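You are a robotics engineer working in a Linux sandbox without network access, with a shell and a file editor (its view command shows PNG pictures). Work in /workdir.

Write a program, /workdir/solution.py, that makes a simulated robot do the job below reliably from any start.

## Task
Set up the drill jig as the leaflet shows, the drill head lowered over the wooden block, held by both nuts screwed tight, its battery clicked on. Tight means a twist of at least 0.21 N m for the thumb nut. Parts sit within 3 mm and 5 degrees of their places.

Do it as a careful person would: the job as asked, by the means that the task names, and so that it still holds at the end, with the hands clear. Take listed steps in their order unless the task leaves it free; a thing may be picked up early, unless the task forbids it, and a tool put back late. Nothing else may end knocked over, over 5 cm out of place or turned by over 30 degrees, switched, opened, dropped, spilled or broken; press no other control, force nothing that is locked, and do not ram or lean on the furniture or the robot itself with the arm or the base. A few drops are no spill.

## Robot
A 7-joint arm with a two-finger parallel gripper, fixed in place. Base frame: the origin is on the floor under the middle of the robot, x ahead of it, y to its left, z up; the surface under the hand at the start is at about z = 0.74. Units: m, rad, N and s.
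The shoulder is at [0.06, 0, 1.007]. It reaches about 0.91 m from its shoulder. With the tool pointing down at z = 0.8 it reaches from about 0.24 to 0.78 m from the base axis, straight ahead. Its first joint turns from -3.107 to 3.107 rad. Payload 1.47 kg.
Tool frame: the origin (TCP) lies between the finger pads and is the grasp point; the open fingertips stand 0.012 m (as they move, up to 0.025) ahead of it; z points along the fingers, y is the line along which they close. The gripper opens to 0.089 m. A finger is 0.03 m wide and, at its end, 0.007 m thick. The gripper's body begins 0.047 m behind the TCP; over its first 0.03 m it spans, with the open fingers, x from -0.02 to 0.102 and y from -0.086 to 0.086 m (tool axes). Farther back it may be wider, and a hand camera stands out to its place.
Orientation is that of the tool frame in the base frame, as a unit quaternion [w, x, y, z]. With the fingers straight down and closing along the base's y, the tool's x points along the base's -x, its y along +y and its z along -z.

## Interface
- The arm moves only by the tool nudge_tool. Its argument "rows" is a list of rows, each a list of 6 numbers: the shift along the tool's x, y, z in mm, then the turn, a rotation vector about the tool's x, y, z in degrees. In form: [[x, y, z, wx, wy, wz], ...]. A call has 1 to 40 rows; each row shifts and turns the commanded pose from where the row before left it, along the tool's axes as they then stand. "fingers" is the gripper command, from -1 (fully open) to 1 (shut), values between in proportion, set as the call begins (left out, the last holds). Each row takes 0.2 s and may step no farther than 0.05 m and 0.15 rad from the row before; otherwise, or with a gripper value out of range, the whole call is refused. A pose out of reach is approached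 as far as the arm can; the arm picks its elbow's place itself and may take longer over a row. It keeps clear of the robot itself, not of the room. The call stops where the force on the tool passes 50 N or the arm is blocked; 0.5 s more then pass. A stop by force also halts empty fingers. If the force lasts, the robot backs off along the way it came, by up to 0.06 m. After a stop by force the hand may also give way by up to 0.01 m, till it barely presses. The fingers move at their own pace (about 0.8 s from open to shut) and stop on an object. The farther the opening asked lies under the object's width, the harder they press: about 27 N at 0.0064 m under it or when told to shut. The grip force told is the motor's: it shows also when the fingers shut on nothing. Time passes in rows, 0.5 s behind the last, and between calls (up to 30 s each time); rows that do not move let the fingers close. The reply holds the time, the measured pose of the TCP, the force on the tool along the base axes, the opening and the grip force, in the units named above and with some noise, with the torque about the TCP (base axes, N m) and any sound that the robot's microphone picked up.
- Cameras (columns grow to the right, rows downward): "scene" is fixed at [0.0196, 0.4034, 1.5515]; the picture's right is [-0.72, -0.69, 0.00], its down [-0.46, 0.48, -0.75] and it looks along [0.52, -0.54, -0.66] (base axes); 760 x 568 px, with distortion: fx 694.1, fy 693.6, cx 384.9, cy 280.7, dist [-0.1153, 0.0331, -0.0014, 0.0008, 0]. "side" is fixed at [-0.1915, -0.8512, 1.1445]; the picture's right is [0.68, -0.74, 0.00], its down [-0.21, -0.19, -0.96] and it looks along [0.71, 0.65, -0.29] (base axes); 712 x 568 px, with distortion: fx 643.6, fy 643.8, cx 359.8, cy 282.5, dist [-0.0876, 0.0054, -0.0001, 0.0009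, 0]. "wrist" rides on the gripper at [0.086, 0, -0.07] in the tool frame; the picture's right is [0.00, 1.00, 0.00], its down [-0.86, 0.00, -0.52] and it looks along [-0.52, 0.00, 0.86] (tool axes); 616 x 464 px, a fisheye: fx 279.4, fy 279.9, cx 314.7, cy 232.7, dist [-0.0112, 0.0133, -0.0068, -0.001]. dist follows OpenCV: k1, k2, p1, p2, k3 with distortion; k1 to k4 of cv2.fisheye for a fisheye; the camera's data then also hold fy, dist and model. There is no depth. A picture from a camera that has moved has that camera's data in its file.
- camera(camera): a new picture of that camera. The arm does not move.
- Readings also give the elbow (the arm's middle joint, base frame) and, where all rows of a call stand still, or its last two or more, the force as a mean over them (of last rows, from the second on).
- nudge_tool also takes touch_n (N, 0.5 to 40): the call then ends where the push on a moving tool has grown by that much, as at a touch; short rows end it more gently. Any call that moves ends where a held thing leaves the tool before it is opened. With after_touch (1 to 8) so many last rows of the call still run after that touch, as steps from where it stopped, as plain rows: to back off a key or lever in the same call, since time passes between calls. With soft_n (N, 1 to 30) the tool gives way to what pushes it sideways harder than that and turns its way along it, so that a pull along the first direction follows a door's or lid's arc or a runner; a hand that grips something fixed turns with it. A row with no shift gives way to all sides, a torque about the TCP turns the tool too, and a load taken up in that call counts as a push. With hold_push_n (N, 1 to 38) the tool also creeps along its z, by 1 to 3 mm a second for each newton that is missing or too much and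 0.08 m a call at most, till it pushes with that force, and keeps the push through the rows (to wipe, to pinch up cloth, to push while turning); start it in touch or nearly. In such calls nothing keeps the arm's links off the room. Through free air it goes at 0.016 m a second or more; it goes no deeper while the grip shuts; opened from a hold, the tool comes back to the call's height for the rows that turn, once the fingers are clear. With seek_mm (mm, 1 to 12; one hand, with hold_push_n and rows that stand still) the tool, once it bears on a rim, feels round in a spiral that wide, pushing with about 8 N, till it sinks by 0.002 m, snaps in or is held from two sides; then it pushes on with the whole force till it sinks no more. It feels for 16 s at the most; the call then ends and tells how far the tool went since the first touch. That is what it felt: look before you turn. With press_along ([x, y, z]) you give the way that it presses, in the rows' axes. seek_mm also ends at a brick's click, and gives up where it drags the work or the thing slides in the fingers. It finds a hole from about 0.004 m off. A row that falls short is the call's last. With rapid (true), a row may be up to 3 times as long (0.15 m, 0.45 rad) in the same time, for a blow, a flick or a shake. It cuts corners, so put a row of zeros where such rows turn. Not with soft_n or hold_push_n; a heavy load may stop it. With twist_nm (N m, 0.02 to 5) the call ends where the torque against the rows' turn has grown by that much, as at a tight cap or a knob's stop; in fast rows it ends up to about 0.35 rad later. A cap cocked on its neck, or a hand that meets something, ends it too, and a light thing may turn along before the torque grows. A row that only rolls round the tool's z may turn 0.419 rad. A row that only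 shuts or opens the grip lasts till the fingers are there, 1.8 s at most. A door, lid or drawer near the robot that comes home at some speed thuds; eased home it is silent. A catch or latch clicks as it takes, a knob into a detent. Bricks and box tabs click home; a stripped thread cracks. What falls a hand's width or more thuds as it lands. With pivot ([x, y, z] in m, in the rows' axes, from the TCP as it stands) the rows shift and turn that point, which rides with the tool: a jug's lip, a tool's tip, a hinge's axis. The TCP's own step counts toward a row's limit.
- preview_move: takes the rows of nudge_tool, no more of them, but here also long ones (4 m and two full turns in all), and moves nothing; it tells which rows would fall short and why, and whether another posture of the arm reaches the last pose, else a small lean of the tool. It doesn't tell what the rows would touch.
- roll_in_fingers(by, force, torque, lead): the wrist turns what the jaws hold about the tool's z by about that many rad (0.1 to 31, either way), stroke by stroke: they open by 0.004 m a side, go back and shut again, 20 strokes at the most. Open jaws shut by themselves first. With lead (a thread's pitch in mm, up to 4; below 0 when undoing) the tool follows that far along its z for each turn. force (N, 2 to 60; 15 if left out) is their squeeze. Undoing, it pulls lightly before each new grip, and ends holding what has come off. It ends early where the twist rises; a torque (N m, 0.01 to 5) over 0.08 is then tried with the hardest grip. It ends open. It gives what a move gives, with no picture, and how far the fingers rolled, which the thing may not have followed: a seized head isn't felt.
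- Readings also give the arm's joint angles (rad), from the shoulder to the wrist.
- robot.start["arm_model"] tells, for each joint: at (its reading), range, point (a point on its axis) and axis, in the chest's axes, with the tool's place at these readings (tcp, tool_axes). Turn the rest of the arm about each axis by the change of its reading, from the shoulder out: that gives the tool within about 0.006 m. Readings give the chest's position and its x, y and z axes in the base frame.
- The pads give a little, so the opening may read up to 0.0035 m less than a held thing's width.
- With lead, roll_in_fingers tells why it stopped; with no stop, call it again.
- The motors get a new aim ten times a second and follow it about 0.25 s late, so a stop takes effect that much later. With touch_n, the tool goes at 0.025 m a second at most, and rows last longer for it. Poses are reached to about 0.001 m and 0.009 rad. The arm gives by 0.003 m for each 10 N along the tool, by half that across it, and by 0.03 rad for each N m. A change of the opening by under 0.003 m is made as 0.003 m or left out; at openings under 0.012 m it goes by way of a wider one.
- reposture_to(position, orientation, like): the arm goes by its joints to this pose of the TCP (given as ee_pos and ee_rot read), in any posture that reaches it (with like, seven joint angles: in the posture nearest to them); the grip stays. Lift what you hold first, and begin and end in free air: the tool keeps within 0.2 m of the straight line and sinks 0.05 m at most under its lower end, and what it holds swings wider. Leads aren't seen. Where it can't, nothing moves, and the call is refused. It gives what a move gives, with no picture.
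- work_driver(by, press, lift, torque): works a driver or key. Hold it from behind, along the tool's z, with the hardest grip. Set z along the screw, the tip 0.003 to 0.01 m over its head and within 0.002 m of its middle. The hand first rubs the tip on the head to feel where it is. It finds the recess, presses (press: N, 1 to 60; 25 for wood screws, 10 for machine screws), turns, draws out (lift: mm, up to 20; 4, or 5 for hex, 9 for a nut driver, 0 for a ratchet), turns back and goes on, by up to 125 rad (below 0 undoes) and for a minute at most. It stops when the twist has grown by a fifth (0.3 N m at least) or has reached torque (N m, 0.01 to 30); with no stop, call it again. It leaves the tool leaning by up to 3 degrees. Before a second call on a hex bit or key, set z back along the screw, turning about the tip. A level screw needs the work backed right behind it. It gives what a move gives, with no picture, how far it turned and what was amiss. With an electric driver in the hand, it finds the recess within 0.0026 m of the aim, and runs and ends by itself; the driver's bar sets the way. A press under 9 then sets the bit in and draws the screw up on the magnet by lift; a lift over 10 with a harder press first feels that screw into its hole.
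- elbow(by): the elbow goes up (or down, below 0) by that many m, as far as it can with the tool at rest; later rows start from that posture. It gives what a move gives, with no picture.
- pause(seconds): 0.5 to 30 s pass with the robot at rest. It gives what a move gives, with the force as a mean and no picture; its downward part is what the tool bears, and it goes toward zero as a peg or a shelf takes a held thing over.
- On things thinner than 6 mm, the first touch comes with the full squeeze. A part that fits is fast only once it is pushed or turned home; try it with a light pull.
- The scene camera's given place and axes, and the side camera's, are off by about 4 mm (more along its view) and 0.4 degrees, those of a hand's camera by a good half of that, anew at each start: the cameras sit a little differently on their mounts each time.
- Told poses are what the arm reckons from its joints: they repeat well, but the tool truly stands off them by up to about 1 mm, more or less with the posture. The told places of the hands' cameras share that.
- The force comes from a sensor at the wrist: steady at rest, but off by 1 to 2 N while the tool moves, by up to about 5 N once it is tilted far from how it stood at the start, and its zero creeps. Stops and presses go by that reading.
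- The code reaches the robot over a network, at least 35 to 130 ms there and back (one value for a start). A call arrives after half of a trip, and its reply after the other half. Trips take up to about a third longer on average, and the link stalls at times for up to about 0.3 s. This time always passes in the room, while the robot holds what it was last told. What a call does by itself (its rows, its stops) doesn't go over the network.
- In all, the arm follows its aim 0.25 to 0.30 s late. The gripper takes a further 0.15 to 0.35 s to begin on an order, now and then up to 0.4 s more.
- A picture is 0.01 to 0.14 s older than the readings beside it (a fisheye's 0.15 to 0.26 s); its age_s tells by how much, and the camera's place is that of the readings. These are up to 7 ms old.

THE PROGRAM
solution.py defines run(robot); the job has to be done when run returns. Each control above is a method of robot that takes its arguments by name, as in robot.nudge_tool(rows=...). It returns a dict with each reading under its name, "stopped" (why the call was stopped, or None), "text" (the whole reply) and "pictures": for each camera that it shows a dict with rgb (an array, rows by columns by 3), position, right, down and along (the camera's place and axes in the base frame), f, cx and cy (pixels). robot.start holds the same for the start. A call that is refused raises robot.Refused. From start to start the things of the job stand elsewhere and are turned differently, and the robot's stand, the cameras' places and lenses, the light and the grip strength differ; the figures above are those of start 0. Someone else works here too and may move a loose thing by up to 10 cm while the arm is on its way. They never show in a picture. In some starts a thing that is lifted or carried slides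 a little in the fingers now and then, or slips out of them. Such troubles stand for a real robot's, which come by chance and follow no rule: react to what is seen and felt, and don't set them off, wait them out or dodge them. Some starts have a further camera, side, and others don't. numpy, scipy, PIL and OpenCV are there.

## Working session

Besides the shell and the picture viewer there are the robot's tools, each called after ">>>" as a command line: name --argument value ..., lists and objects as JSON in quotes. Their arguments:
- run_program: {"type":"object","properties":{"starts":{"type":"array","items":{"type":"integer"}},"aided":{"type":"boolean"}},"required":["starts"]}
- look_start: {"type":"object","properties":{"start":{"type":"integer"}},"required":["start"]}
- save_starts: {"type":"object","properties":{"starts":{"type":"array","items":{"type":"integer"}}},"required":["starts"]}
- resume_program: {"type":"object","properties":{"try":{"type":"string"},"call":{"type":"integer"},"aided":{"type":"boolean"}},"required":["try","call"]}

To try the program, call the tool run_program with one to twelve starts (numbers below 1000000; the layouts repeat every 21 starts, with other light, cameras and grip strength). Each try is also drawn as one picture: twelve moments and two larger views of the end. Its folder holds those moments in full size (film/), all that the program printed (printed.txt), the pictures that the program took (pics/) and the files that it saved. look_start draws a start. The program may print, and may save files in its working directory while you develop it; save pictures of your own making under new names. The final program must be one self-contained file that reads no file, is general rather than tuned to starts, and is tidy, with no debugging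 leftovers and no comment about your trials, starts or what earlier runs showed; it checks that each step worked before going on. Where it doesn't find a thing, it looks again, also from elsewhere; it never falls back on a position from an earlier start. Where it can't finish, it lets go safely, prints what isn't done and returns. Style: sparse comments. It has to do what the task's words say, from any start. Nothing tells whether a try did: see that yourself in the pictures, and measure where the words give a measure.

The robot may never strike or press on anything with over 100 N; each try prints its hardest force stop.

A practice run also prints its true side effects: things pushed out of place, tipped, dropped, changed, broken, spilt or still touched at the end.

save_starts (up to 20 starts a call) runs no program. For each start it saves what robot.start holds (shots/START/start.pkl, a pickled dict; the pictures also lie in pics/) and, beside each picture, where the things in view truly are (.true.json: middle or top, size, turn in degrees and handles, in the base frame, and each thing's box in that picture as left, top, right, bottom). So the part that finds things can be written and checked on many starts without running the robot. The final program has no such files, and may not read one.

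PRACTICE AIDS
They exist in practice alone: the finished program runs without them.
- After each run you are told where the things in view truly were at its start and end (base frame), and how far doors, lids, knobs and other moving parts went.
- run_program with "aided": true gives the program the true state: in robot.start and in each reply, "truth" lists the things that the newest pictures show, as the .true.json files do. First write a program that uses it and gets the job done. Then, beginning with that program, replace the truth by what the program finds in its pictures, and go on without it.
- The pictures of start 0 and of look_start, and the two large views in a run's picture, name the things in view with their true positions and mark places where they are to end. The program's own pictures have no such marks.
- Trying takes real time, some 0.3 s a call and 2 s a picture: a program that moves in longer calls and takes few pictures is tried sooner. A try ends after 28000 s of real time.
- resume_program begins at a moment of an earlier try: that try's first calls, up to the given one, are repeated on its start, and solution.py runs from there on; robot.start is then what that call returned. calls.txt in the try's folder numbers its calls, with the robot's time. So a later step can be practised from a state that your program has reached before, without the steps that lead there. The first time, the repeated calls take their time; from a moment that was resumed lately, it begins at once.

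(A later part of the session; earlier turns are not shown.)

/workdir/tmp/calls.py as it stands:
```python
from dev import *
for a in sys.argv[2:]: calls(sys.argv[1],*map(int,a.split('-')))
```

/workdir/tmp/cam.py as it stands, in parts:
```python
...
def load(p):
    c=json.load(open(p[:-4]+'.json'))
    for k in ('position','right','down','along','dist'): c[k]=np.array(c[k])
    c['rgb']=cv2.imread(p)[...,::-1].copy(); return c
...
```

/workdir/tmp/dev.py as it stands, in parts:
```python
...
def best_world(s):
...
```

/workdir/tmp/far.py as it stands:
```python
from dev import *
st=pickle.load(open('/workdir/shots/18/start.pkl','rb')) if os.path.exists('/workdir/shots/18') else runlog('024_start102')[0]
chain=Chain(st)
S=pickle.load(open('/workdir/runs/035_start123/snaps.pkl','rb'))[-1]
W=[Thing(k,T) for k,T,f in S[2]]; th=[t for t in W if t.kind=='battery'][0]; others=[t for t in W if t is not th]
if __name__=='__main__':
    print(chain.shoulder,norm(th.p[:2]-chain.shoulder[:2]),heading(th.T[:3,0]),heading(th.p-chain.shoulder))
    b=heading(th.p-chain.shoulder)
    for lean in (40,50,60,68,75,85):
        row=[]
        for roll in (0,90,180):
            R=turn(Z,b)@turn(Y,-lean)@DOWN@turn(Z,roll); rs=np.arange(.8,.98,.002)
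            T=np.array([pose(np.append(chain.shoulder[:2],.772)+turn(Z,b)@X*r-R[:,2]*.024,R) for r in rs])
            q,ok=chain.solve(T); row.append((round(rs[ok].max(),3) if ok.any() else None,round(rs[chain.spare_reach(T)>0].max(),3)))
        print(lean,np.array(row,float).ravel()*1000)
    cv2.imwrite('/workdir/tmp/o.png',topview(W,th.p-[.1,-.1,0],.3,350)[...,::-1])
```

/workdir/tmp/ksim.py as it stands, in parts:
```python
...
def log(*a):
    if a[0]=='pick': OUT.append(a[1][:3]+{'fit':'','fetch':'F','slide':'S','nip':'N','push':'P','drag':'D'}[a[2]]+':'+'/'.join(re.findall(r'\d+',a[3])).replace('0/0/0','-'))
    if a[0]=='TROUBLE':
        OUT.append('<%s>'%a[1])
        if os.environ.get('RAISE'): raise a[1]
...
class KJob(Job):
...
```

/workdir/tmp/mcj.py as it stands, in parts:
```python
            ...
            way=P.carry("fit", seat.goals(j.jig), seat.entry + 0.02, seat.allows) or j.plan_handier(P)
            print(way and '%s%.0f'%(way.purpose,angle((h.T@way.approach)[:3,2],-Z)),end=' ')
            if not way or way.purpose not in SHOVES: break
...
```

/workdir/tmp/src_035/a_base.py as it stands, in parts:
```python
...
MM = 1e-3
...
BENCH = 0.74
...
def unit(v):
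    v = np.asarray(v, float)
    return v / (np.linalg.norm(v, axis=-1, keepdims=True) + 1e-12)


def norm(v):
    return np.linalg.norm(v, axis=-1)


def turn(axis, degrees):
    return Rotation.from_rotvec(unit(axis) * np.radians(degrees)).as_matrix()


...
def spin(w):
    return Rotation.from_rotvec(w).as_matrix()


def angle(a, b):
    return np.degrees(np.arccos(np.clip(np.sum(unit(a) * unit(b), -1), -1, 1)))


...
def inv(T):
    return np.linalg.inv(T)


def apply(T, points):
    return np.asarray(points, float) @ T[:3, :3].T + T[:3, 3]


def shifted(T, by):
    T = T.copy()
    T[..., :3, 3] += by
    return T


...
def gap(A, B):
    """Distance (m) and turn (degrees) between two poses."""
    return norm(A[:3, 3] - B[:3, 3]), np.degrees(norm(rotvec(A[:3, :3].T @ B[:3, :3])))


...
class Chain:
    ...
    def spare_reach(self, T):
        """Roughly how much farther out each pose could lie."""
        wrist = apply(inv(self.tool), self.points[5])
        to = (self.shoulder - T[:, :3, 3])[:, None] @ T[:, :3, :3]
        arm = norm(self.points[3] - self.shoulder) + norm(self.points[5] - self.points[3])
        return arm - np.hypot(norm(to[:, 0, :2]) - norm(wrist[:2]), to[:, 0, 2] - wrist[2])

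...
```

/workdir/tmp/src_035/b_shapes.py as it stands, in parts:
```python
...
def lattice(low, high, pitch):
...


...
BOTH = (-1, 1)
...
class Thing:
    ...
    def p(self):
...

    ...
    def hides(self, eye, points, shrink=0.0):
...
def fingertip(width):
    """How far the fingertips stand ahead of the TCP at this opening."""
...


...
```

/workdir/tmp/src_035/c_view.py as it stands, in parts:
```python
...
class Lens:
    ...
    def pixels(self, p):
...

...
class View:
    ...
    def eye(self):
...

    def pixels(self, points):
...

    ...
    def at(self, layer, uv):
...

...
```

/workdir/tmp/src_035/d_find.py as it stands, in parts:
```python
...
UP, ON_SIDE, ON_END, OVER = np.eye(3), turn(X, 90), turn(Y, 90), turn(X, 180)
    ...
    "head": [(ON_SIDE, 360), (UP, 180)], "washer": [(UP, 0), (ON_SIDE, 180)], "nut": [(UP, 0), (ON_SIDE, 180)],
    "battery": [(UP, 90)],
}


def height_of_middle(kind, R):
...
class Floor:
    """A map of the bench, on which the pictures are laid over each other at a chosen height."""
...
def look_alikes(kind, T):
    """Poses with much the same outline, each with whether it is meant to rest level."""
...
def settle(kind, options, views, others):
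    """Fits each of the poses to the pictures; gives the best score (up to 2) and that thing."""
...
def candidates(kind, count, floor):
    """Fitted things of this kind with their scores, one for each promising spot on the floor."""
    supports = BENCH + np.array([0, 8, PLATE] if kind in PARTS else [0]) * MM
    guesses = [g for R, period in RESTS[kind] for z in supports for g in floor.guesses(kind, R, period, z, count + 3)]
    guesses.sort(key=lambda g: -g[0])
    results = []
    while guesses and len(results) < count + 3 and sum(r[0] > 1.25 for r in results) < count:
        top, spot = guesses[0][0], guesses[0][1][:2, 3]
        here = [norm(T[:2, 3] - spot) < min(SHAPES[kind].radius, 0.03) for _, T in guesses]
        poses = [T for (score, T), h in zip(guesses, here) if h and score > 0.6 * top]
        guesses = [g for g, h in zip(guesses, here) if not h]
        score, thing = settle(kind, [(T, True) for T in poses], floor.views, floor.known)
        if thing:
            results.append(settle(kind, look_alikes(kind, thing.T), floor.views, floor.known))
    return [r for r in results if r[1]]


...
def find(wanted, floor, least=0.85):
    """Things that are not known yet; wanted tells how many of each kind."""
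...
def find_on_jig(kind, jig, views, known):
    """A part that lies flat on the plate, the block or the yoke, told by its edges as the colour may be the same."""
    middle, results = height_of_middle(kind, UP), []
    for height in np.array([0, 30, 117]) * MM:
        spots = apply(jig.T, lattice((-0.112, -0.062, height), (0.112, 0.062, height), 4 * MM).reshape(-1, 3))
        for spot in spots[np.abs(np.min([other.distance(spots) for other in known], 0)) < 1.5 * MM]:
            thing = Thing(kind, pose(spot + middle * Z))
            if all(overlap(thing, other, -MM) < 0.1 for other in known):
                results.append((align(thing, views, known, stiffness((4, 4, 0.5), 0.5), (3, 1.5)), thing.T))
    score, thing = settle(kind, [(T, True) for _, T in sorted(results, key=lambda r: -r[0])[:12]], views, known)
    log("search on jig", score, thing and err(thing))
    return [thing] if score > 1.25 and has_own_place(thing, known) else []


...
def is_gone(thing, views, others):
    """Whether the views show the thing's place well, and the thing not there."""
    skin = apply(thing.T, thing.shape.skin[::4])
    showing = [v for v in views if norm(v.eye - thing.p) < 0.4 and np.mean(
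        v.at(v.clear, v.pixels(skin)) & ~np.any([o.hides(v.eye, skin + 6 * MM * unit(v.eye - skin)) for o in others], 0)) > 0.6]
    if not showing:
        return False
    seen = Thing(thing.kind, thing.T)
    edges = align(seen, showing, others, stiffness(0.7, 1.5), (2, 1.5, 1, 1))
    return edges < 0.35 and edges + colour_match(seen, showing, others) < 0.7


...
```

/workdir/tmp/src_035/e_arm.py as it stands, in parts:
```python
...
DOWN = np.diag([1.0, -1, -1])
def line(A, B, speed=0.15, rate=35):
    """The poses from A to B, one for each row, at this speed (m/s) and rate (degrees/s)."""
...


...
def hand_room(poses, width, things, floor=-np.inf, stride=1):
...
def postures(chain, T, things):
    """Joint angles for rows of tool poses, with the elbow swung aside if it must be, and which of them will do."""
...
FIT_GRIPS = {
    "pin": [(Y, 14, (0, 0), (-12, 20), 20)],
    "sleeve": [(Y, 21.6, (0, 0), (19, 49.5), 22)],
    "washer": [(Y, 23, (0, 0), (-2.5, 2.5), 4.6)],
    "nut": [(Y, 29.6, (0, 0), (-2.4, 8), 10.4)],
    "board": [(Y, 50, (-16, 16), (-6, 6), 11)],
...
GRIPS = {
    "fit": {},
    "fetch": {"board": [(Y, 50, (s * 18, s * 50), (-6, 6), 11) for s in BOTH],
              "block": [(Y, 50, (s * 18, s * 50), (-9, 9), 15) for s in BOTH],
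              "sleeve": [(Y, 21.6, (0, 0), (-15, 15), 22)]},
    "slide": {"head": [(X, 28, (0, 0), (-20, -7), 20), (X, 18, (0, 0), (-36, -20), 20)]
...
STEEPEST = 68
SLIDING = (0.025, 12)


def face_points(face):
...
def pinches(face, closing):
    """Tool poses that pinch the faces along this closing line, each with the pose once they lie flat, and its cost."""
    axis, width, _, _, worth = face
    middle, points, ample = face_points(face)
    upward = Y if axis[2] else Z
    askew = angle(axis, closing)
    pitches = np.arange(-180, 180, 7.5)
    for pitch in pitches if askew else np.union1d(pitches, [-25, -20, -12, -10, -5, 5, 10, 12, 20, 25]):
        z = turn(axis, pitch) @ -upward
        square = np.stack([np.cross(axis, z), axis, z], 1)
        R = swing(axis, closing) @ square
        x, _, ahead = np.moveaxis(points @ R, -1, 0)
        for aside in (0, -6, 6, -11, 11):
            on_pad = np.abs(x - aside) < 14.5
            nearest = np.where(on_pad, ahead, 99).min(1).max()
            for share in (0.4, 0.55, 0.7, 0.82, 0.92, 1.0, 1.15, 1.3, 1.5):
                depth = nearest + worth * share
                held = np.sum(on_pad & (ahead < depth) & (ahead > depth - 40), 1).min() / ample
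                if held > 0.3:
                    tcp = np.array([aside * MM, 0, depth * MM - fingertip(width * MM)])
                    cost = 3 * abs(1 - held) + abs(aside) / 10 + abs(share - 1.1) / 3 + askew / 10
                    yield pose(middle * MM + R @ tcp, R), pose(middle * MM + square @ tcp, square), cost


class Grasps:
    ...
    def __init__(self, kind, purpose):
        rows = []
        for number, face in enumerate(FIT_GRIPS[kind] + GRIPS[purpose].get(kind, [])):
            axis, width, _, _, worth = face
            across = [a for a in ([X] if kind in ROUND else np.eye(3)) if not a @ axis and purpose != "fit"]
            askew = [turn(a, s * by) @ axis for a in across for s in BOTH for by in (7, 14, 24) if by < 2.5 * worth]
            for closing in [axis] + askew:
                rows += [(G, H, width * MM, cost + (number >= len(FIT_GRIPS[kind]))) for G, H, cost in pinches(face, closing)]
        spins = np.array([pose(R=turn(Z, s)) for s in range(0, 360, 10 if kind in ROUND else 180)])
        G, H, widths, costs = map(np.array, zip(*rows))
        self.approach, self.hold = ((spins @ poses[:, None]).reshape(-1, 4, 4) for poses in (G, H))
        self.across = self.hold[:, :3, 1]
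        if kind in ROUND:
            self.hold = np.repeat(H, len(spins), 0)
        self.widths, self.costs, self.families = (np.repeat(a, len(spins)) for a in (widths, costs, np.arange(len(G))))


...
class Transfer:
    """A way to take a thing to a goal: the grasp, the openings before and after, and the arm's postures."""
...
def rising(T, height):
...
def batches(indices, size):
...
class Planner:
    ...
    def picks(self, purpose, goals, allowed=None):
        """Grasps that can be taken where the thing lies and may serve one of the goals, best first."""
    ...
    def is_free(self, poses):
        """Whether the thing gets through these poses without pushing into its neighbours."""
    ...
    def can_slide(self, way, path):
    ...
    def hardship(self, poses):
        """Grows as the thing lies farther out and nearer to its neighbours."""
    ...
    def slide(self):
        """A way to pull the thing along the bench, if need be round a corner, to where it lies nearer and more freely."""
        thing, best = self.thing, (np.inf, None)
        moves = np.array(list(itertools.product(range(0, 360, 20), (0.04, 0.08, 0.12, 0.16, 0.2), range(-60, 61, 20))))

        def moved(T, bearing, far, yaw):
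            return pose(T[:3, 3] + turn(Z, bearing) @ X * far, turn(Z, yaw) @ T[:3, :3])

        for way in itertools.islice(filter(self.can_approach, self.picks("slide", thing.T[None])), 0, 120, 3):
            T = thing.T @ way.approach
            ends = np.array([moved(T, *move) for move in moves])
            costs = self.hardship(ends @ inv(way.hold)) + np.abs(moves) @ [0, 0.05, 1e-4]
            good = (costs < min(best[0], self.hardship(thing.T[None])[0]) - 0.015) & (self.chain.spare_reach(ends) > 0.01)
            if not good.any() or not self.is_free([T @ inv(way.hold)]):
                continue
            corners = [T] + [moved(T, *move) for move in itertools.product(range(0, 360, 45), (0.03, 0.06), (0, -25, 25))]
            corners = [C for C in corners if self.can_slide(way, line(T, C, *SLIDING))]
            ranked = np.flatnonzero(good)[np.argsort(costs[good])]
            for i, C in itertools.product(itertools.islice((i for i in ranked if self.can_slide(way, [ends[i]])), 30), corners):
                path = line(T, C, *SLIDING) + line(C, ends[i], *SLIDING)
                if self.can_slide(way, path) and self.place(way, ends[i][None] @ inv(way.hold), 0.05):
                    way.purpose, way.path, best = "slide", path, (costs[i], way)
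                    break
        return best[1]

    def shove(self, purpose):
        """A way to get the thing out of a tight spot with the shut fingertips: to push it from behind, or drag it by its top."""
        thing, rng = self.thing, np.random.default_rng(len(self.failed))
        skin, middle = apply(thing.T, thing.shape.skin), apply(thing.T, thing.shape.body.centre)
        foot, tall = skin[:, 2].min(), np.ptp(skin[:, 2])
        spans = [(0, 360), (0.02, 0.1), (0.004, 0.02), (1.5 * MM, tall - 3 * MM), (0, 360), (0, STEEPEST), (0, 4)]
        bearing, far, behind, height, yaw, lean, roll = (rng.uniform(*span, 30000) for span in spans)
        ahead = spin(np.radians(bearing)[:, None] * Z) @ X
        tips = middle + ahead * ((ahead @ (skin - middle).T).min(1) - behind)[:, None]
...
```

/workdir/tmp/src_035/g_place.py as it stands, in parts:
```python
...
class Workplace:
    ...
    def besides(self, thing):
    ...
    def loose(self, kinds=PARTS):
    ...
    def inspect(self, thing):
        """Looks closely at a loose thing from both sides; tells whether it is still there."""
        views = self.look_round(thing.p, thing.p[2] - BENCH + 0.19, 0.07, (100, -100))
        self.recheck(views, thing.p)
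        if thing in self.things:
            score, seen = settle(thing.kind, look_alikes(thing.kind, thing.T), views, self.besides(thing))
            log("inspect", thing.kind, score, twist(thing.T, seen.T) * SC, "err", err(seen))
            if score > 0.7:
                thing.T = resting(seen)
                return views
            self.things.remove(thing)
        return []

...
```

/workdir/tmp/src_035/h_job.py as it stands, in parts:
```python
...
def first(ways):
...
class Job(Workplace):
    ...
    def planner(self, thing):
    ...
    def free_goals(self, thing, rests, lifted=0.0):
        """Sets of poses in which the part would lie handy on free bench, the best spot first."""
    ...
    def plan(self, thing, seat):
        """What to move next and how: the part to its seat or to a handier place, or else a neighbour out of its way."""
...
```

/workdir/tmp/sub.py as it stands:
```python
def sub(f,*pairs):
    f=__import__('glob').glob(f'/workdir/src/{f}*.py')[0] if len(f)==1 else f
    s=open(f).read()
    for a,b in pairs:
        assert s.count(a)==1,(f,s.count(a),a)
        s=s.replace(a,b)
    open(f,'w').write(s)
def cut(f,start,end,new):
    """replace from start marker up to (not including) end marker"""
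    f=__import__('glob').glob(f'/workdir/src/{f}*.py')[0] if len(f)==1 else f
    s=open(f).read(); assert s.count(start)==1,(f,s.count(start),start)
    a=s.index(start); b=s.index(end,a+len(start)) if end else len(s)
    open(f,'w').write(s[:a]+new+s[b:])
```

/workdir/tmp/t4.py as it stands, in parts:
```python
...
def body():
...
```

View /workdir/tmp/o.png

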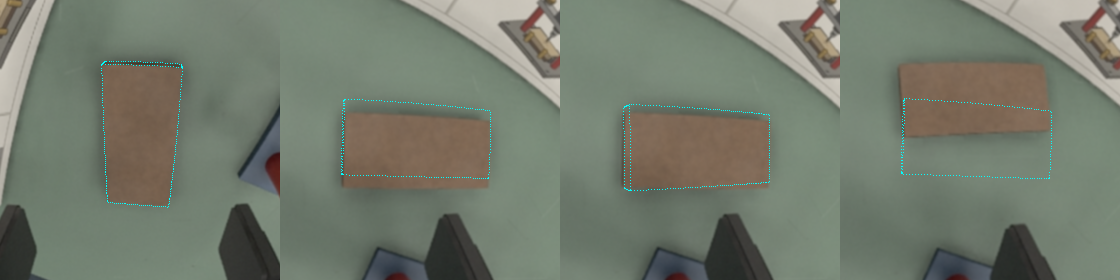

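```bash
cd /workdir; export OMP_NUM_THREADS=1 OPENBLAS_NUM_THREADS=1; cat > tmp/e1.py <<'E'
exec(open('/workdir/tmp/sub.py').read())
sub('e',("""abs(share - 1.1) / 3 + askew / 10
""","""abs(share - 1.1) / 3 + askew / 10 / min(1.5 * held, 1) ** 2
"""))
cut('e','''    def shove(self, purpose):''',None,'''    def shove_poses(self, purpose):
        """Poses of the shut hand before and after a shove, with the thing's pose after it, best first."""
        thing = self.thing
        skin, middle = apply(thing.T, thing.shape.skin), apply(thing.T, thing.shape.body.centre)
        foot, tall = skin[:, 2].min(), np.ptp(skin[:, 2])
        spans = [(0, 360), (0.02, 0.1), (0.004, 0.02), (1.5 * MM, tall - 3 * MM), (0, 360), (0, STEEPEST), (0, 4)]
        bearing, far, behind, height, yaw, lean, roll = (DICE.uniform(*span, 30000) for span in spans)
        ahead = spin(np.radians(bearing)[:, None] * Z) @ X
        tips = middle + ahead * ((ahead @ (skin - middle).T).min(1) - behind)[:, None]
        tips[:, 2] = foot + height
        if purpose == "drag":
            tips = skin[skin[:, 2] > foot + tall - MM].mean(0) + 2 * MM * (ahead + Z)
        R = Rotation.from_euler("ZYZ", np.stack([yaw, lean, 90 * (roll // 1)], 1), degrees=True).as_matrix() @ DOWN
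        lowest = -np.sign(R[:, 2].round(6)) * [15.5 * MM, 7 * MM, fingertip(0)]
        T = np.tile(np.eye(4), (len(R), 1, 1))
        T[:, :3, :3], T[:, :3, 3] = R, tips - (R @ lowest[..., None])[..., 0]
        ends = shifted(np.tile(thing.T, (len(T), 1, 1)), ahead * far[:, None])
        last = shifted(T, ahead * (far + 4 * MM)[:, None])
        endwise = thing.rolls * np.abs(ahead @ thing.T[:3, 2])
        costs = self.hardship(ends) + far / 10 + behind / 2 + lean / 4000 - endwise / 40
        order = np.argsort(costs + np.abs(height - min(0.35 * tall, 0.009)))
        in_reach = np.minimum(self.chain.spare_reach(T), self.chain.spare_reach(last)) > 2 * MM
        for batch in batches(order[in_reach[order]], 300):
            for poses, things in ((T, self.others + [thing]), (last, self.others)):
                batch = batch[hand_room(poses[batch], 0, things, BENCH, 11) > 0] if len(batch) else batch
            yield from zip(T[batch], last[batch], ends[batch])

    def shove(self, purpose):
        """A way to get the thing out of a tight spot: to push it from behind, or to drag it by its top."""
        thing = self.thing
        free = (poses for poses in self.shove_poses(purpose) if self.is_free(line(thing.T, poses[2], *SLIDING)))
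        for T, last, end in itertools.islice(free, 300):
            log_count = self.log_count = getattr(self, "log_count", 0) + 1
            room_above = hand_room(rising(T, 0.1), 0, self.others + [thing]), hand_room(rising(last, 0.1), 0, self.others)
            if np.min(room_above) < 0:
                continue
            q, reached = postures(self.chain, T[None], self.others)
            way = Transfer(inv(thing.T) @ T, inv(end) @ last, 0, 0, q[0], None)
            way.purpose, way.path = purpose, line(thing.T @ way.hold, last, *SLIDING)
            if reached[0] and self.can_slide(way, way.path):
                return way
        return None
''')
sub('e',("SLIDING = (0.025, 12)\n","SLIDING = (0.025, 12)\nDICE = np.random.default_rng(0)\n"))
sub('g',("""            score, seen = settle(thing.kind, look_alikes(thing.kind, thing.T), views, self.besides(thing))
""","""            floor = Floor(views, self.besides(thing), thing.p[:2] - 0.15, thing.p[:2] + 0.15, 2 * MM, self.borders)
            score, seen = settle(thing.kind, look_alikes(thing.kind, thing.T), views, floor.known)
            better = score < SURE and find({thing.kind: 1}, floor, max(score + 0.2, 0.85))
            if better:
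                log("BETTER", score)
                score, seen = better[0].score, better[0]
"""))
sub('d',("r[0] > 1.25","r[0] > SURE"),("score > 1.25 and","score > SURE and"),("""    "battery": [(UP, 90)],
}
""","""    "battery": [(UP, 90)],
}
SURE = 1.25
"""))
E
python3 tmp/e1.py; cat > tmp/t.py <<'E'
from ksim import *
import far
j=KJob(far.st); j.arm.job=j; j.things+=far.W; j.jig=far.W[0]
for t,(k,T,f) in zip(far.W,far.S[2]): t.fitted=f
g=lattice((.2,-.8,.74),(.95,.55,.74),.01).reshape(-1,3); j.bare=g,np.min([g[:,0]-.19,g[:,1]+.81,.56-g[:,1]],0)
T0=far.th.T
for back in (0,.012,.025):
    far.th.T=shifted(T0,-back*unit((T0[:3,3]-j.chain.shoulder)*[1,1,0])); t0=time.time()
    try: w=j.plan(far.th,j.seats[-1])[1].purpose
    except Trouble as e: w=e
    print(back,w,time.time()-t0,flush=True)
E
sed -i "s/print(way and '%s%.0f'%(way.purpose,angle((h.T@way.approach)\[:3,2\],-Z)),end=' ')/print(way and '%s%.0f'%(way.purpose,angle((h.T@way.approach)[:3,2],-Z)),'#%d'%getattr(P,'log_count',0),end=' ')/" tmp/mcj.py
(timeout 560 python3 tmp/mcj.py pin:3:4 pin:7:8 washer:21:22 washer:27:28 washer:37:39 nut:0:12 > tmp/m1.txt 2>&1 &) ; timeout 400 python3 tmp/t.py; ONLY="board block" timeout 150 python3 tmp/ksim.py 2 9 10 12; cat tmp/m1.txt
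```

```text
0 there is no way to take hold of the battery 121.01626467704773
0.012 there is no way to take hold of the battery 114.97333431243896
0.025 there is no way to take hold of the battery 111.21565055847168
2 [sp18 l30 [0.3 1.1 0.  0.9 0.  1.  1.5]] boaF:7/0/7 boa:8/8/0 blo:15/15/0
9 boa:8/8/0 [sp30 l30 [0.1 1.1 0.  1.  0.  0.9 1.4]] bloF:7/0/7 blo:15/15/0
10 [sp32 l30 [ 0.1  1.   0.   1.   0.   1.1 -0.7]] boaF:0/0/14 boa:8/8/0 (12s) blo:15/15/0
12 [sp7 l30 [-0.4  1.3  0.   0.7  0.6  1.1 -1.6]] boaF:30/30/0 boa:8/8/0 blo:15/15/0
pin 3 [-21.  17.   7.] [-1.    0.08  0.  ] drag3 #75 [6. 8.] push0 #4 [ 17. -18.] push2 #2 [  30. -112.] fit53 #0 75s
pin 7 [38. 79. -9.] [-0.99 -0.16  0.  ] drag12 #1 [-54. 116.] fit53 #0 17s
washer 21 [84. 21.  2.] [0. 0. 1.] None #14 57s
washer 27 [ 59. -37.   2.] [0. 0. 1.] drag41 #48 [  66. -126.] fit0 #0 44s
washer 37 [ 61. -36.   2.] [0. 0. 1.] drag38 #40 [  72. -130.] fit0 #0 41s
washer 38 [ -4. -50.   2.] [0. 0. 1.] push62 #52 [-81. -76.] fit0 #0 29s
nut 0 [94. 83. -8.] [0. 0. 1.] fit0 #0 1s
nut 1 [ 4. 90. -8.] [ 0. -0. -1.] fetch0 #0 4s
nut 2 [-72. -40.   8.] [-0. -0. -1.] fetch68 #0 4s
nut 3 [-102.   47.    8.] [ 0. -0. -1.] fetch68 #0 4s
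nut 4 [133.   2.  -8.] [-0. -0. -1.] fetch15 #0 2s
nut 5 [92. 62.  8.] [-0.  0. -1.] fetch68 #0 3s
nut 6 [146.  27.  -8.] [-0.  0. -1.] fetch60 #0 2s
nut 7 [38. 79. -8.] [-0. -0. -1.] fetch0 #0 2s
nut 8 [-52.  97.  -8.] [ 0.  0. -1.] fetch45 #0 3s
nut 9 [111. -43.   8.] [-0.  0. -1.] fetch38 #0 2s
nut 10 [137. -58.  -8.] [-0. -0. -1.] fetch60 #0 2s
nut 11 [-111.   -0.    8.] [-0.  0. -1.] fetch38 #0 3s
```

```bash
cd /workdir; export OMP_NUM_THREADS=1 OPENBLAS_NUM_THREADS=1; cat > tmp/e1.py <<'E'
exec(open('/workdir/tmp/sub.py').read())
sub('e',("askew / 10 / min(1.5 * held, 1) ** 2","askew / 10"),
("""            log_count = self.log_count = getattr(self, "log_count", 0) + 1
""",""),
("""        rows = []
        for number, face in enumerate(FIT_GRIPS[kind] + GRIPS[purpose].get(kind, [])):
            axis, width, _, _, worth = face
""","""        rows, skews = [], {"board": (4, 7, 14, 24), "washer": (7,)}.get(kind, (7, 14, 24))
        for number, face in enumerate(FIT_GRIPS[kind] + GRIPS[purpose].get(kind, [])):
            axis, width, makeshift = *face[:2], number >= len(FIT_GRIPS[kind])
"""),
("""            askew = [turn(a, s * by) @ axis for a in across for s in BOTH for by in (7, 14, 24) if by < 2.5 * worth]
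            for closing in [axis] + askew:
""","""            for closing in [axis] + [turn(a, s * by) @ axis for a in across for s in BOTH for by in skews]:
"""),
("cost + (number >= len(FIT_GRIPS[kind])))","cost + makeshift)"),
("""            ranked = np.flatnonzero(good)[np.argsort(costs[good])]
            for i, C in itertools.product(itertools.islice((i for i in ranked if self.can_slide(way, [ends[i]])), 30), corners):
""","""            ranked = (i for i in np.flatnonzero(good)[np.argsort(costs[good])] if self.can_slide(way, [ends[i]]))
            for i, C in itertools.product(itertools.islice(ranked, 30), corners):
"""))
sub('d',("""    showing = [v for v in views if norm(v.eye - thing.p) < 0.4 and np.mean(
        v.at(v.clear, v.pixels(skin)) & ~np.any([o.hides(v.eye, skin + 6 * MM * unit(v.eye - skin)) for o in others], 0)) > 0.6]
""","""
    def share_in_sight(view):
        hidden = np.any([other.hides(view.eye, skin + 6 * MM * unit(view.eye - skin)) for other in others], 0)
        return np.mean(view.at(view.clear, view.pixels(skin)) & ~hidden)

    showing = [view for view in views if norm(view.eye - thing.p) < 0.4 and share_in_sight(view) > 0.6]
"""))
E
python3 tmp/e1.py; ONLY="board block" timeout 250 python3 tmp/ksim.py 2 9 10 12; awk -F/ '$1>=455 && $1<=475' runs/035_start122/log.txt | grep -v "held err"| cut -c1-130; python3 tmp/calls.py 035_start122 459-466 | cut -c1-150;  awk -F/ '$1>=160 && $1<=182' runs/035_start126/log.txt | grep -v "held err"| cut -c1-130; awk -F/ '$1>=245 && $1<=262' runs/035_start127/log.txt | grep -v "held err"| cut -c1-130
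```

```text
2 [sp18 l30 [0.3 1.1 0.  0.9 0.  1.  1.5]] boaF:7/0/7 boa:8/8/0 blo:15/15/0
9 boa:8/8/0 [sp30 l30 [0.1 1.1 0.  1.  0.  0.9 1.4]] bloF:7/0/7 blo:15/15/0
10 [sp32 l30 [ 0.1  1.   0.   1.   0.   1.1 -0.7]] boaF:0/0/14 boa:8/8/0 (18s) blo:15/15/0
12 [sp24 l11 [-0.3  1.2  0.   0.9  0.6  0.8 -1.4]] boaF:30/30/14 boa:8/8/0 blo:15/15/0
455/83/1132s   press True [-2.79 -0.23 -0.11  0.04 -0.29  0.  ] [0.5, -0.8, 1.0]
457/83/1134s   pull 1.0 1.3 -0.85 -0.46
459/83/1135s   pull 2.0 2.1 -0.85 -0.04
461/83/1141s SOUND heard snap
462/83/1142s SOUND heard pop
462/83/1142s   press False [-3.39  0.27 -0.11  0.2   0.21 -0.13] [-0.3, -0.3, -0.7]
464/83/1144s   pull 1.0 0.4 -0.85 0.49
466/83/1146s   pull 2.0 1.6 -0.85 0.33
468/83/1148s   pull 3.0 2.8 -0.85 0.32
473/84/1152s   SLID battery [-0.1   0.6   4.43  1.34  0.02 -0.03] prior err None err None
459 pause 0 1.0s {} ask [0. 0. 0.] err [0. 0. 0. 0. 0. 0.] F [ 0.6  0.  -0.8] w42.0 Mz 0.02 
460 nudge 1 0.8s {} ask [-0. -0. -2.] err [-0.6  0.   1.4 -0.1 -0.1 -0. ] F [1.5 0.7 1.1] w42.0 Mz 0.02 
461 nudge 19 4.4s {'touch_n': 32} ask [  0.  -0. -30.] err [ 2.4 -1.  16.4 -0.2 -0.4 -0. ] F [-4.1  1.9 26.7] w42.0 Mz -0.02 {'heard': 'snap'}
462 nudge 6 1.8s {} ask [-1.   0.8 30.1] err [ -2.2   1.  -18.    0.5   0.7  -0.1] F [-0.3 -0.3 -0.7] w42.0 Mz -0.02 {'heard': 'pop'}
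463 nudge 1 0.8s {} ask [ 0.1 -0.1  0.9] err [-0.1  0.  -0.5 -0.2 -0.2  0.1] F [-0.2 -0.2 -1.3] w42.0 Mz -0.02 
464 pause 0 1.1s {} ask [0. 0. 0.] err [0. 0. 0. 0. 0. 0.] F [-0.1 -0.2 -1.3] w42.0 Mz -0.02 
465 nudge 1 0.8s {} ask [ 0. -0.  1.] err [0.1 0.  0.2 0.  0.  0. ] F [ 0.1 -0.4 -1.2] w42.0 Mz -0.01 
466 pause 0 1.0s {} ask [0. 0. 0.] err [0. 0. 0. 0. 0. 0.] F [ 0.2 -0.3 -1.2] w42.0 Mz -0.01 
160/32/272s   down True [ 1.    0.1   7.91 -0.67  0.93 -0.  ] [-0.4, -0.1, 1.0]
162/32/274s   down True [ 0.8  -0.3   8.01 -0.59  0.85 -0.02] [-0.1, -0.2, 0.9]
164/32/276s   down True [ 0.7   0.   10.81 -0.67  0.93 -0.  ] [-0.6, 0.3, 0.8]
166/32/279s   down True [ 0.6   0.2   7.61 -0.59  0.85 -0.02] [0.0, 0.0, 0.8]
168/32/281s   down True [ 0.4  -0.4   7.21 -0.67  0.93 -0.  ] [-0.3, -0.2, 0.8]
170/32/283s   down True [ 0.4   0.    7.51 -0.75  1.02  0.01] [-0.1, -0.5, -0.3]
171/32/300s   SEEK  [-2.4   1.4   5.11 -0.73 -0.28  1.8 ]
172/32/302s   down True [0.5  0.7  5.11 0.   0.06 0.41] [-0.2, 0.5, 1.9]
176/33/306s   SLID block [ 0.43  3.35  3.8   5.83  0.14 -0.6 ] prior err None err None
176/33/306s TROUBLE the block sits too badly in the fingers
181/33/317s   down True [ 0.51 -0.08  9.52 -0.   -0.15 -0.28] [-0.4, -0.3, -0.2]
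247/48/422s   width 21.1 [-0.1, -0.8, 0.5] [-0.08 -0.26 -0.15  0.22  0.03 -0.26]
254/49/434s   SLID washer [-0.25 -0.15  4.19  0.01 -0.   -0.  ] prior err None err None
257/50/437s   SLID washer [ 0.42  0.33 -1.08  8.32 -8.34 -0.01] prior err None err None
257/50/437s TROUBLE the washer sits too badly in the fingers
261/50/445s   down True [ 0.3  -0.07 18.62 -0.29 -0.14 -0.12] [0.2, -0.3, 1.0]
```

```bash
cd /workdir; export OMP_NUM_THREADS=1 OPENBLAS_NUM_THREADS=1; diff -rq src tmp/src_035; python3 tmp/calls.py 035_start122 449-456 | cut -c1-170; python3 tmp/calls.py 035_start122 474-484 | cut -c1-170; grep -h "press False" runs/0[123]*/log.txt | wc -l; grep -c " press " runs/03[45]*/log.txt runs/024*/log.txt | grep -v ":1$"
```

```text
Files src/d_find.py and tmp/src_035/d_find.py differ
Files src/e_arm.py and tmp/src_035/e_arm.py differ
Files src/g_place.py and tmp/src_035/g_place.py differ
449 nudge 2 1.8s {} ask [ 0.  -1.5  3.1] err [-0.1  0.4 -0.2  0.   0.   0. ] F [ 0.2 -0.6 -1. ] w42.4 Mz 0.0 
450 nudge 7 1.5s {'touch_n': 3.5} ask [ -0.    0.  -10.5] err [0.1 0.1 7.6 0.  0.  0. ] F [ 0.6 -0.5  0.2] w42.4 Mz 0.0 {'stopped': 'stopped in row 5: the force on the to
451 nudge 2 1.1s {} ask [-0.  3.  3.] err [ 0.   0.4 -0.1  0.   0.   0. ] F [ 0.2 -0.8 -1. ] w42.4 Mz -0.02 
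452 nudge 7 1.5s {'touch_n': 3.5} ask [ -0.    0.  -10.5] err [ 0.3 -0.   7.1  0.   0.   0. ] F [ 0.6 -0.8 -0.1] w42.4 Mz -0.01 {'stopped': 'stopped in row 5: the force o
453 nudge 4 5.3s {'hold_push_n': 8, 'seek_mm': 4, 'press_along': [0.13, 0.0, 0.99]} ask [0. 0. 0.] err [-3.7 -1.3 -5.4 -1.1  0.3  2.1] F [-0.1 -0.9  6. ] w42.0 Mz -0.01 {
454 nudge 1 0.9s {'touch_n': 3.5} ask [ 0.  -0.  -1.6] err [-0.1 -0.7  2.1  0.   0.2  0. ] F [ 1.1 -1.1  2.3] w42.0 Mz 0.03 
455 nudge 19 3.0s {'touch_n': 26} ask [ -0.1   0.  -30. ] err [ 0.9  0.1 27.8  0.  -0.5 -0. ] F [ 0.5 -0.8  1. ] w42.0 Mz -0.01 {'stopped': 'stopped in row 12: the force 
456 nudge 1 0.8s {} ask [ 0.7 -0.6  1.1] err [-0.8  0.8 -0.8 -0.   0.3 -0. ] F [ 0.6 -0.6 -1. ] w42.0 Mz -0.01 
474 nudge 1 1.5s {} ask [  0.1  -0.1 -16. ] err [ 0.2  0.   0.2  0.2  0.  -0.1] F [ 0.3 -0.1 -0.5] w42.0 Mz 0.0 
475 pause 0 1.1s {} ask [0. 0. 0.] err [-0.2  0.  -0.1  0.   0.   0. ] F [ 0.1 -0.3 -0.6] w42.0 Mz -0.01 
476 nudge 9 2.4s {'touch_n': 3.5} ask [  0.    0.1 -21. ] err [-0.3  0.1  0.5  0.   0.   0. ] F [ 0.4 -0.5 -1.2] w42.0 Mz 0.0 
477 nudge 19 3.6s {'touch_n': 26} ask [  0.    0.1 -30. ] err [-0.  -1.2 21.7 -0.2  0.1  0.2] F [ 0.1 -0.3  0.8] w42.0 Mz -0.01 {'stopped': 'stopped in row 15: the force 
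478 nudge 1 0.8s {} ask [ 0.1 -0.8  1.1] err [-0.1  0.8 -1.1 -0.   0.   0.2] F [ 0.8 -0.8 -1.8] w42.0 Mz -0.01 
479 pause 0 1.1s {} ask [0. 0. 0.] err [ 0.  -0.1  0.   0.   0.   0. ] F [ 0.7 -0.8 -2.5] w42.0 Mz -0.01 
480 nudge 1 0.8s {} ask [-0.  0.  1.] err [ 0. -0. -1.  0.  0.  0.] F [ 0.9 -1.1 -5.1] w42.0 Mz 0.01 
481 pause 0 1.0s {} ask [0. 0. 0.] err [0. 0. 0. 0. 0. 0.] F [ 0.7 -1.  -5.6] w42.0 Mz 0.01 
482 nudge 1 0.8s {} ask [ 0. -0. -2.] err [-0.  0.  2.  0.  0.  0.] F [-0.7 -0.3 -1.7] w42.0 Mz 0.02 
483 nudge 2 1.6s {'fingers': -0.3} ask [0. 0. 0.] err [0.  0.1 0.  0.  0.  0. ] F [ 0.  -0.3 -0.4] w58.0 Mz -0.01 
484 nudge 2 1.1s {} ask [-0.   0.  47.1] err [-0.6 -0.  -0.4  0.   0.  -0.1] F [ 0.4 -0.6  0. ] w58.0 Mz -0.01 
4
runs/035_start122/log.txt:3
runs/035_start123/log.txt:0
runs/024_start103/log.txt:0
```

```bash
cd /workdir; export OMP_NUM_THREADS=1 OPENBLAS_NUM_THREADS=1; cat > tmp/t.py <<'E'
from ksim import *
st=pickle.load(open('/workdir/shots/2/start.pkl','rb')); W=best_world(2)
j=KJob(st); j.arm.job=j; j.things+=W; j.jig=W[0]
g=lattice((.2,-.8,.74),(.95,.55,.74),.01).reshape(-1,3); j.bare=g,np.min([g[:,0]-.19,g[:,1]+.81,.56-g[:,1]],0)
b=j.loose(['board'])[0]; P=j.planner(b)
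for w in itertools.islice(P.picks('fetch',np.vstack(list(j.free_goals(b,[UP])))),0,60,5):
    T=b.T@w.approach
    print('lean %.0f pitch %.0f askew %.0f spare %.0f'%(angle(T[:3,2],-Z),angle(w.hold[:3,2],-Z),gap(w.hold,w.approach)[1],j.chain.spare_reach(T[None])[0]*1e3),np.array([min(apply(T,[x,s*w.width/2,fingertip(w.width)])[2] for x in (-.0145,.0145))-BENCH for s in BOTH])*1e3,w.opening)
E
python3 tmp/t.py
```

```text
lean 7 pitch 0 askew 7 spare 18 [7.57 1.47] 0.066
lean 7 pitch 0 askew 7 spare 17 [1.47 7.57] 0.066
lean 7 pitch 0 askew 7 spare 19 [7.57 1.47] 0.066
lean 15 pitch 15 askew 24 spare 15 [1.52 1.52] 0.078
lean 30 pitch 30 askew 14 spare 14 [1.59 1.59] 0.066
lean 30 pitch 30 askew 14 spare 14 [2.54 2.54] 0.066
lean 15 pitch 15 askew 24 spare 12 [1.8 1.8] 0.078
lean 7 pitch 0 askew 7 spare 15 [1.47 7.57] 0.056
lean 15 pitch 15 askew 24 spare 13 [3.07 3.07] 0.078
lean 15 pitch 15 askew 24 spare 13 [1.52 1.52] 0.078
lean 23 pitch 23 askew 14 spare 8 [2.44 2.44] 0.066
lean 23 pitch 23 askew 14 spare 6 [1.87 1.87] 0.066
```

```bash
cd /workdir && wc -l src/*.py && grep -n "def click" -A45 src/h_job.py && grep -n "def picks" -B2 -A60 src/*.py
```

```text
  157 src/a_base.py
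  211 src/b_shapes.py
  187 src/c_view.py
  297 src/d_find.py
  492 src/e_arm.py
   46 src/f_seats.py
  181 src/g_place.py
  372 src/h_job.py
 1943 total
210:    def click(self, hanging):
211-        """Pushes the battery home; tells whether it then withstands a light pull."""
212-        arm = self.arm
213-        start = arm.aim
214-        for force in (26, 32):
215-            if not arm.feel(-0.03, force):
216-                arm.move(start, 0.03)
217-            log("  press", arm.touched, twist(self.way.goal @ self.way.hold, arm.T) * SC, arm.reply["ft_force"])
218-            home = arm.T
219-            for by in np.arange(1, 9) * MM:
220-                arm.move(shifted(home, by * Z))
221-                pull, risen = hanging - arm.rest(), arm.T[2, 3] - home[2, 3]
222-                log("  pull", by / MM, risen / MM, hanging, pull)
223-                if pull > 2 or risen > 2 * MM:
224-                    break
225-            arm.move(home)
226-            if pull > 2:
227-                return True
228-        return False
229-
230-    def shove(self, thing, way):
231-        arm, T = self.arm, self.approach(thing, way)
232-        path = way.path
233-        if way.purpose == "drag":
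234-            if not arm.feel(-8 * MM, 3):
235-                raise Trouble(f"the fingers missed the {thing.kind}")
236-            path = [shifted(P, (arm.aim[2, 3] - P[2, 3] - 1.2 * MM) * Z) for P in [T] * 3 + path]
237-        arm.follow(path, touch_n=9)
238-        log("  shoved", (arm.T - T)[:3, 3] / MM, arm.touched)
239-        thing.T = shifted(thing.T, ((arm.T @ inv(way.hold))[:3, 3] - thing.p) * [1, 1, 0])
240-
241-    def carry_out(self, thing, way, seat):
242-        arm = self.arm
243-        if way.purpose in SHOVES:
244-            self.shove(thing, way)
245-            return
246-        self.pick(thing, way)
247-        if way.purpose == "slide":
248-            arm.follow(way.path, touch_n=15)
249-            self.let_go()
250-        elif arm.feel(0.02, 18, 0.025):
251-            self.let_go()
252-            raise Trouble(f"the {thing.kind} is stuck")
253-        elif way.purpose == "fit":
254-            self.put_in(seat)
255-        else:
src/e_arm.py-278-        self.chain, self.thing, self.others, self.failed = chain, thing, others, failed
src/e_arm.py-279-
src/e_arm.py:280:    def picks(self, purpose, goals, allowed=None):
src/e_arm.py-281-        """Grasps that can be taken where the thing lies and may serve one of the goals, best first."""
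src/e_arm.py-282-        options = grasps(self.thing.kind, purpose)
src/e_arm.py-283-        T, widths = self.thing.T @ options.approach, options.widths
src/e_arm.py-284-        lean = angle(T[:, :3, 2], -Z)
src/e_arm.py-285-        tipped = np.abs(T[:, 2, 1] - options.across @ self.thing.T[2, :3])
src/e_arm.py-286-        spare = np.minimum(self.chain.spare_reach(T), self.chain.spare_reach(shifted(T, 0.04 * Z)))
src/e_arm.py-287-        usable = (lean < STEEPEST) & (tip_height(T, widths) > 0.4 * MM) & (spare > 5 * MM) & (tipped < 0.27)
src/e_arm.py-288-        if allowed:
src/e_arm.py-289-            usable &= allowed(options.hold)
src/e_arm.py-290-        lean_at_goal = np.full(len(T), 180.0)
src/e_arm.py-291-        for goal in goals[np.unique(goals[:, 2].round(3), axis=0, return_index=True)[1]]:
src/e_arm.py-292-            ends = goal @ options.hold[usable]
src/e_arm.py-293-            leans = np.where(tip_height(ends, widths[usable]) > 0, angle(ends[:, :3, 2], -Z), 180)
src/e_arm.py-294-            lean_at_goal[usable] = np.minimum(lean_at_goal[usable], leans)
src/e_arm.py-295-        usable &= lean_at_goal < STEEPEST
src/e_arm.py-296-        lean += 2 * np.maximum(lean_at_goal - 40, 0)
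src/e_arm.py-297-        facing = angle(T[:, :2, 0], T[:, :2, 3] - self.chain.shoulder[:2])
src/e_arm.py-298-        costs = options.costs + lean / 25 + 3 * tipped + (facing / 180) ** 3 * 0.3 + np.maximum(0.025 - spare, 0) * 60
src/e_arm.py-299-        for F in self.failed:
src/e_arm.py-300-            alike = np.abs(T[:, :3, 1] @ F[:3, 1]) * (T[:, :3, 2] @ F[:3, 2]).clip(0)
src/e_arm.py-301-            costs += 2 * alike ** 8 * np.exp(-norm(T[:, :3, 3] - F[:3, 3]) / 0.02)
src/e_arm.py-302-        for many in batches(np.flatnonzero(usable)[np.argsort(costs[usable])][:20000], 400):
src/e_arm.py-303-            for width in np.unique(widths[many]):
src/e_arm.py-304-                some = many[widths[many] == width]
src/e_arm.py-305-                for few in batches(some[hand_room(T[some], width, self.others, BENCH, 17) > 0], 60):
src/e_arm.py-306-                    for _, i, opening, q in sorted(self.free_picks(few, T, width), key=lambda f: f[0] + costs[f[1]]):
src/e_arm.py-307-                        yield Transfer(options.approach[i], options.hold[i], width, opening, q, options.families[i])
src/e_arm.py-308-
src/e_arm.py-309-    def free_picks(self, batch, T, width):
src/e_arm.py-310-        batch = batch[hand_room(T[batch], width, self.others, BENCH) > 0]
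src/e_arm.py-311-        for slack in np.minimum(np.array([16, 28, 40, 10, 6]) * MM, OPEN - width):
src/e_arm.py-312-            if not len(batch):
src/e_arm.py-313-                break
src/e_arm.py-314-            closing = [slack, *np.arange(slack - 8 * MM, 7 * MM, -8 * MM)]
src/e_arm.py-315-            spare, *passing = (hand_room(T[batch], width + left, self.others) for left in closing)
src/e_arm.py-316-            fits = (np.min([spare, *passing], 0) > 0) & (hand_room(T[batch], width + slack, [], BENCH) > 0)
src/e_arm.py-317-            fits &= hand_room(T[batch], width + slack, [self.thing]) > 1.5 * MM
src/e_arm.py-318-            if fits.any():
src/e_arm.py-319-                q, reached = postures(self.chain, T[batch[fits]], self.others)
src/e_arm.py-320-                extra = awkwardness(self.chain, q) + np.maximum(1 - spare[fits] / 0.006, 0) + max(0.016 - slack, 0) * 60
src/e_arm.py-321-                yield from ((e, i, width + slack, a) for e, i, a, ok in zip(extra, batch[fits], q, reached) if ok)
src/e_arm.py-322-            batch = batch[~fits]
src/e_arm.py-323-
src/e_arm.py-324-    @functools.cached_property
src/e_arm.py-325-    def nips(self):
src/e_arm.py-326-        """Shallow grasps for a thing that is barely in reach or hemmed in, best first."""
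src/e_arm.py-327-        faces = FIT_GRIPS[self.thing.kind] + GRIPS["fetch"].get(self.thing.kind, [])
src/e_arm.py-328-        searches = [self.nip(*choice) for choice in itertools.product(faces, (0, 180), (-25, 25), (-0.5, 0.5))]
src/e_arm.py-329-        for rounds, keep in ((5, 6), (7, 3), (16, 3)):
src/e_arm.py-330-            found = sorted(((*list(itertools.islice(s, rounds))[-1], s) for s in searches), key=lambda f: -f[0])[:keep]
src/e_arm.py-331-            searches = [search for _, _, search in found]
src/e_arm.py-332-        return [way for margin, way, _ in found if margin > 0]
src/e_arm.py-333-
src/e_arm.py-334-    def nip(self, face, roll, aside, swivel):
src/e_arm.py-335-        """Ever better grasps on these faces, each with the smallest of its margins (mm)."""
src/e_arm.py-336-        thing, chain, (axis, width, _, _, worth) = self.thing, self.chain, face
src/e_arm.py-337-        middle, points, _ = face_points(face)
src/e_arm.py-338-        opening, tip = (width + 22) * MM, fingertip(width * MM) / MM
src/e_arm.py-339-        rng = np.random.default_rng(len(self.failed))
src/e_arm.py-340-        mean = np.array([heading(thing.p - chain.shoulder) + aside, 0, -42, 0, 0, -tip, swivel])
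```

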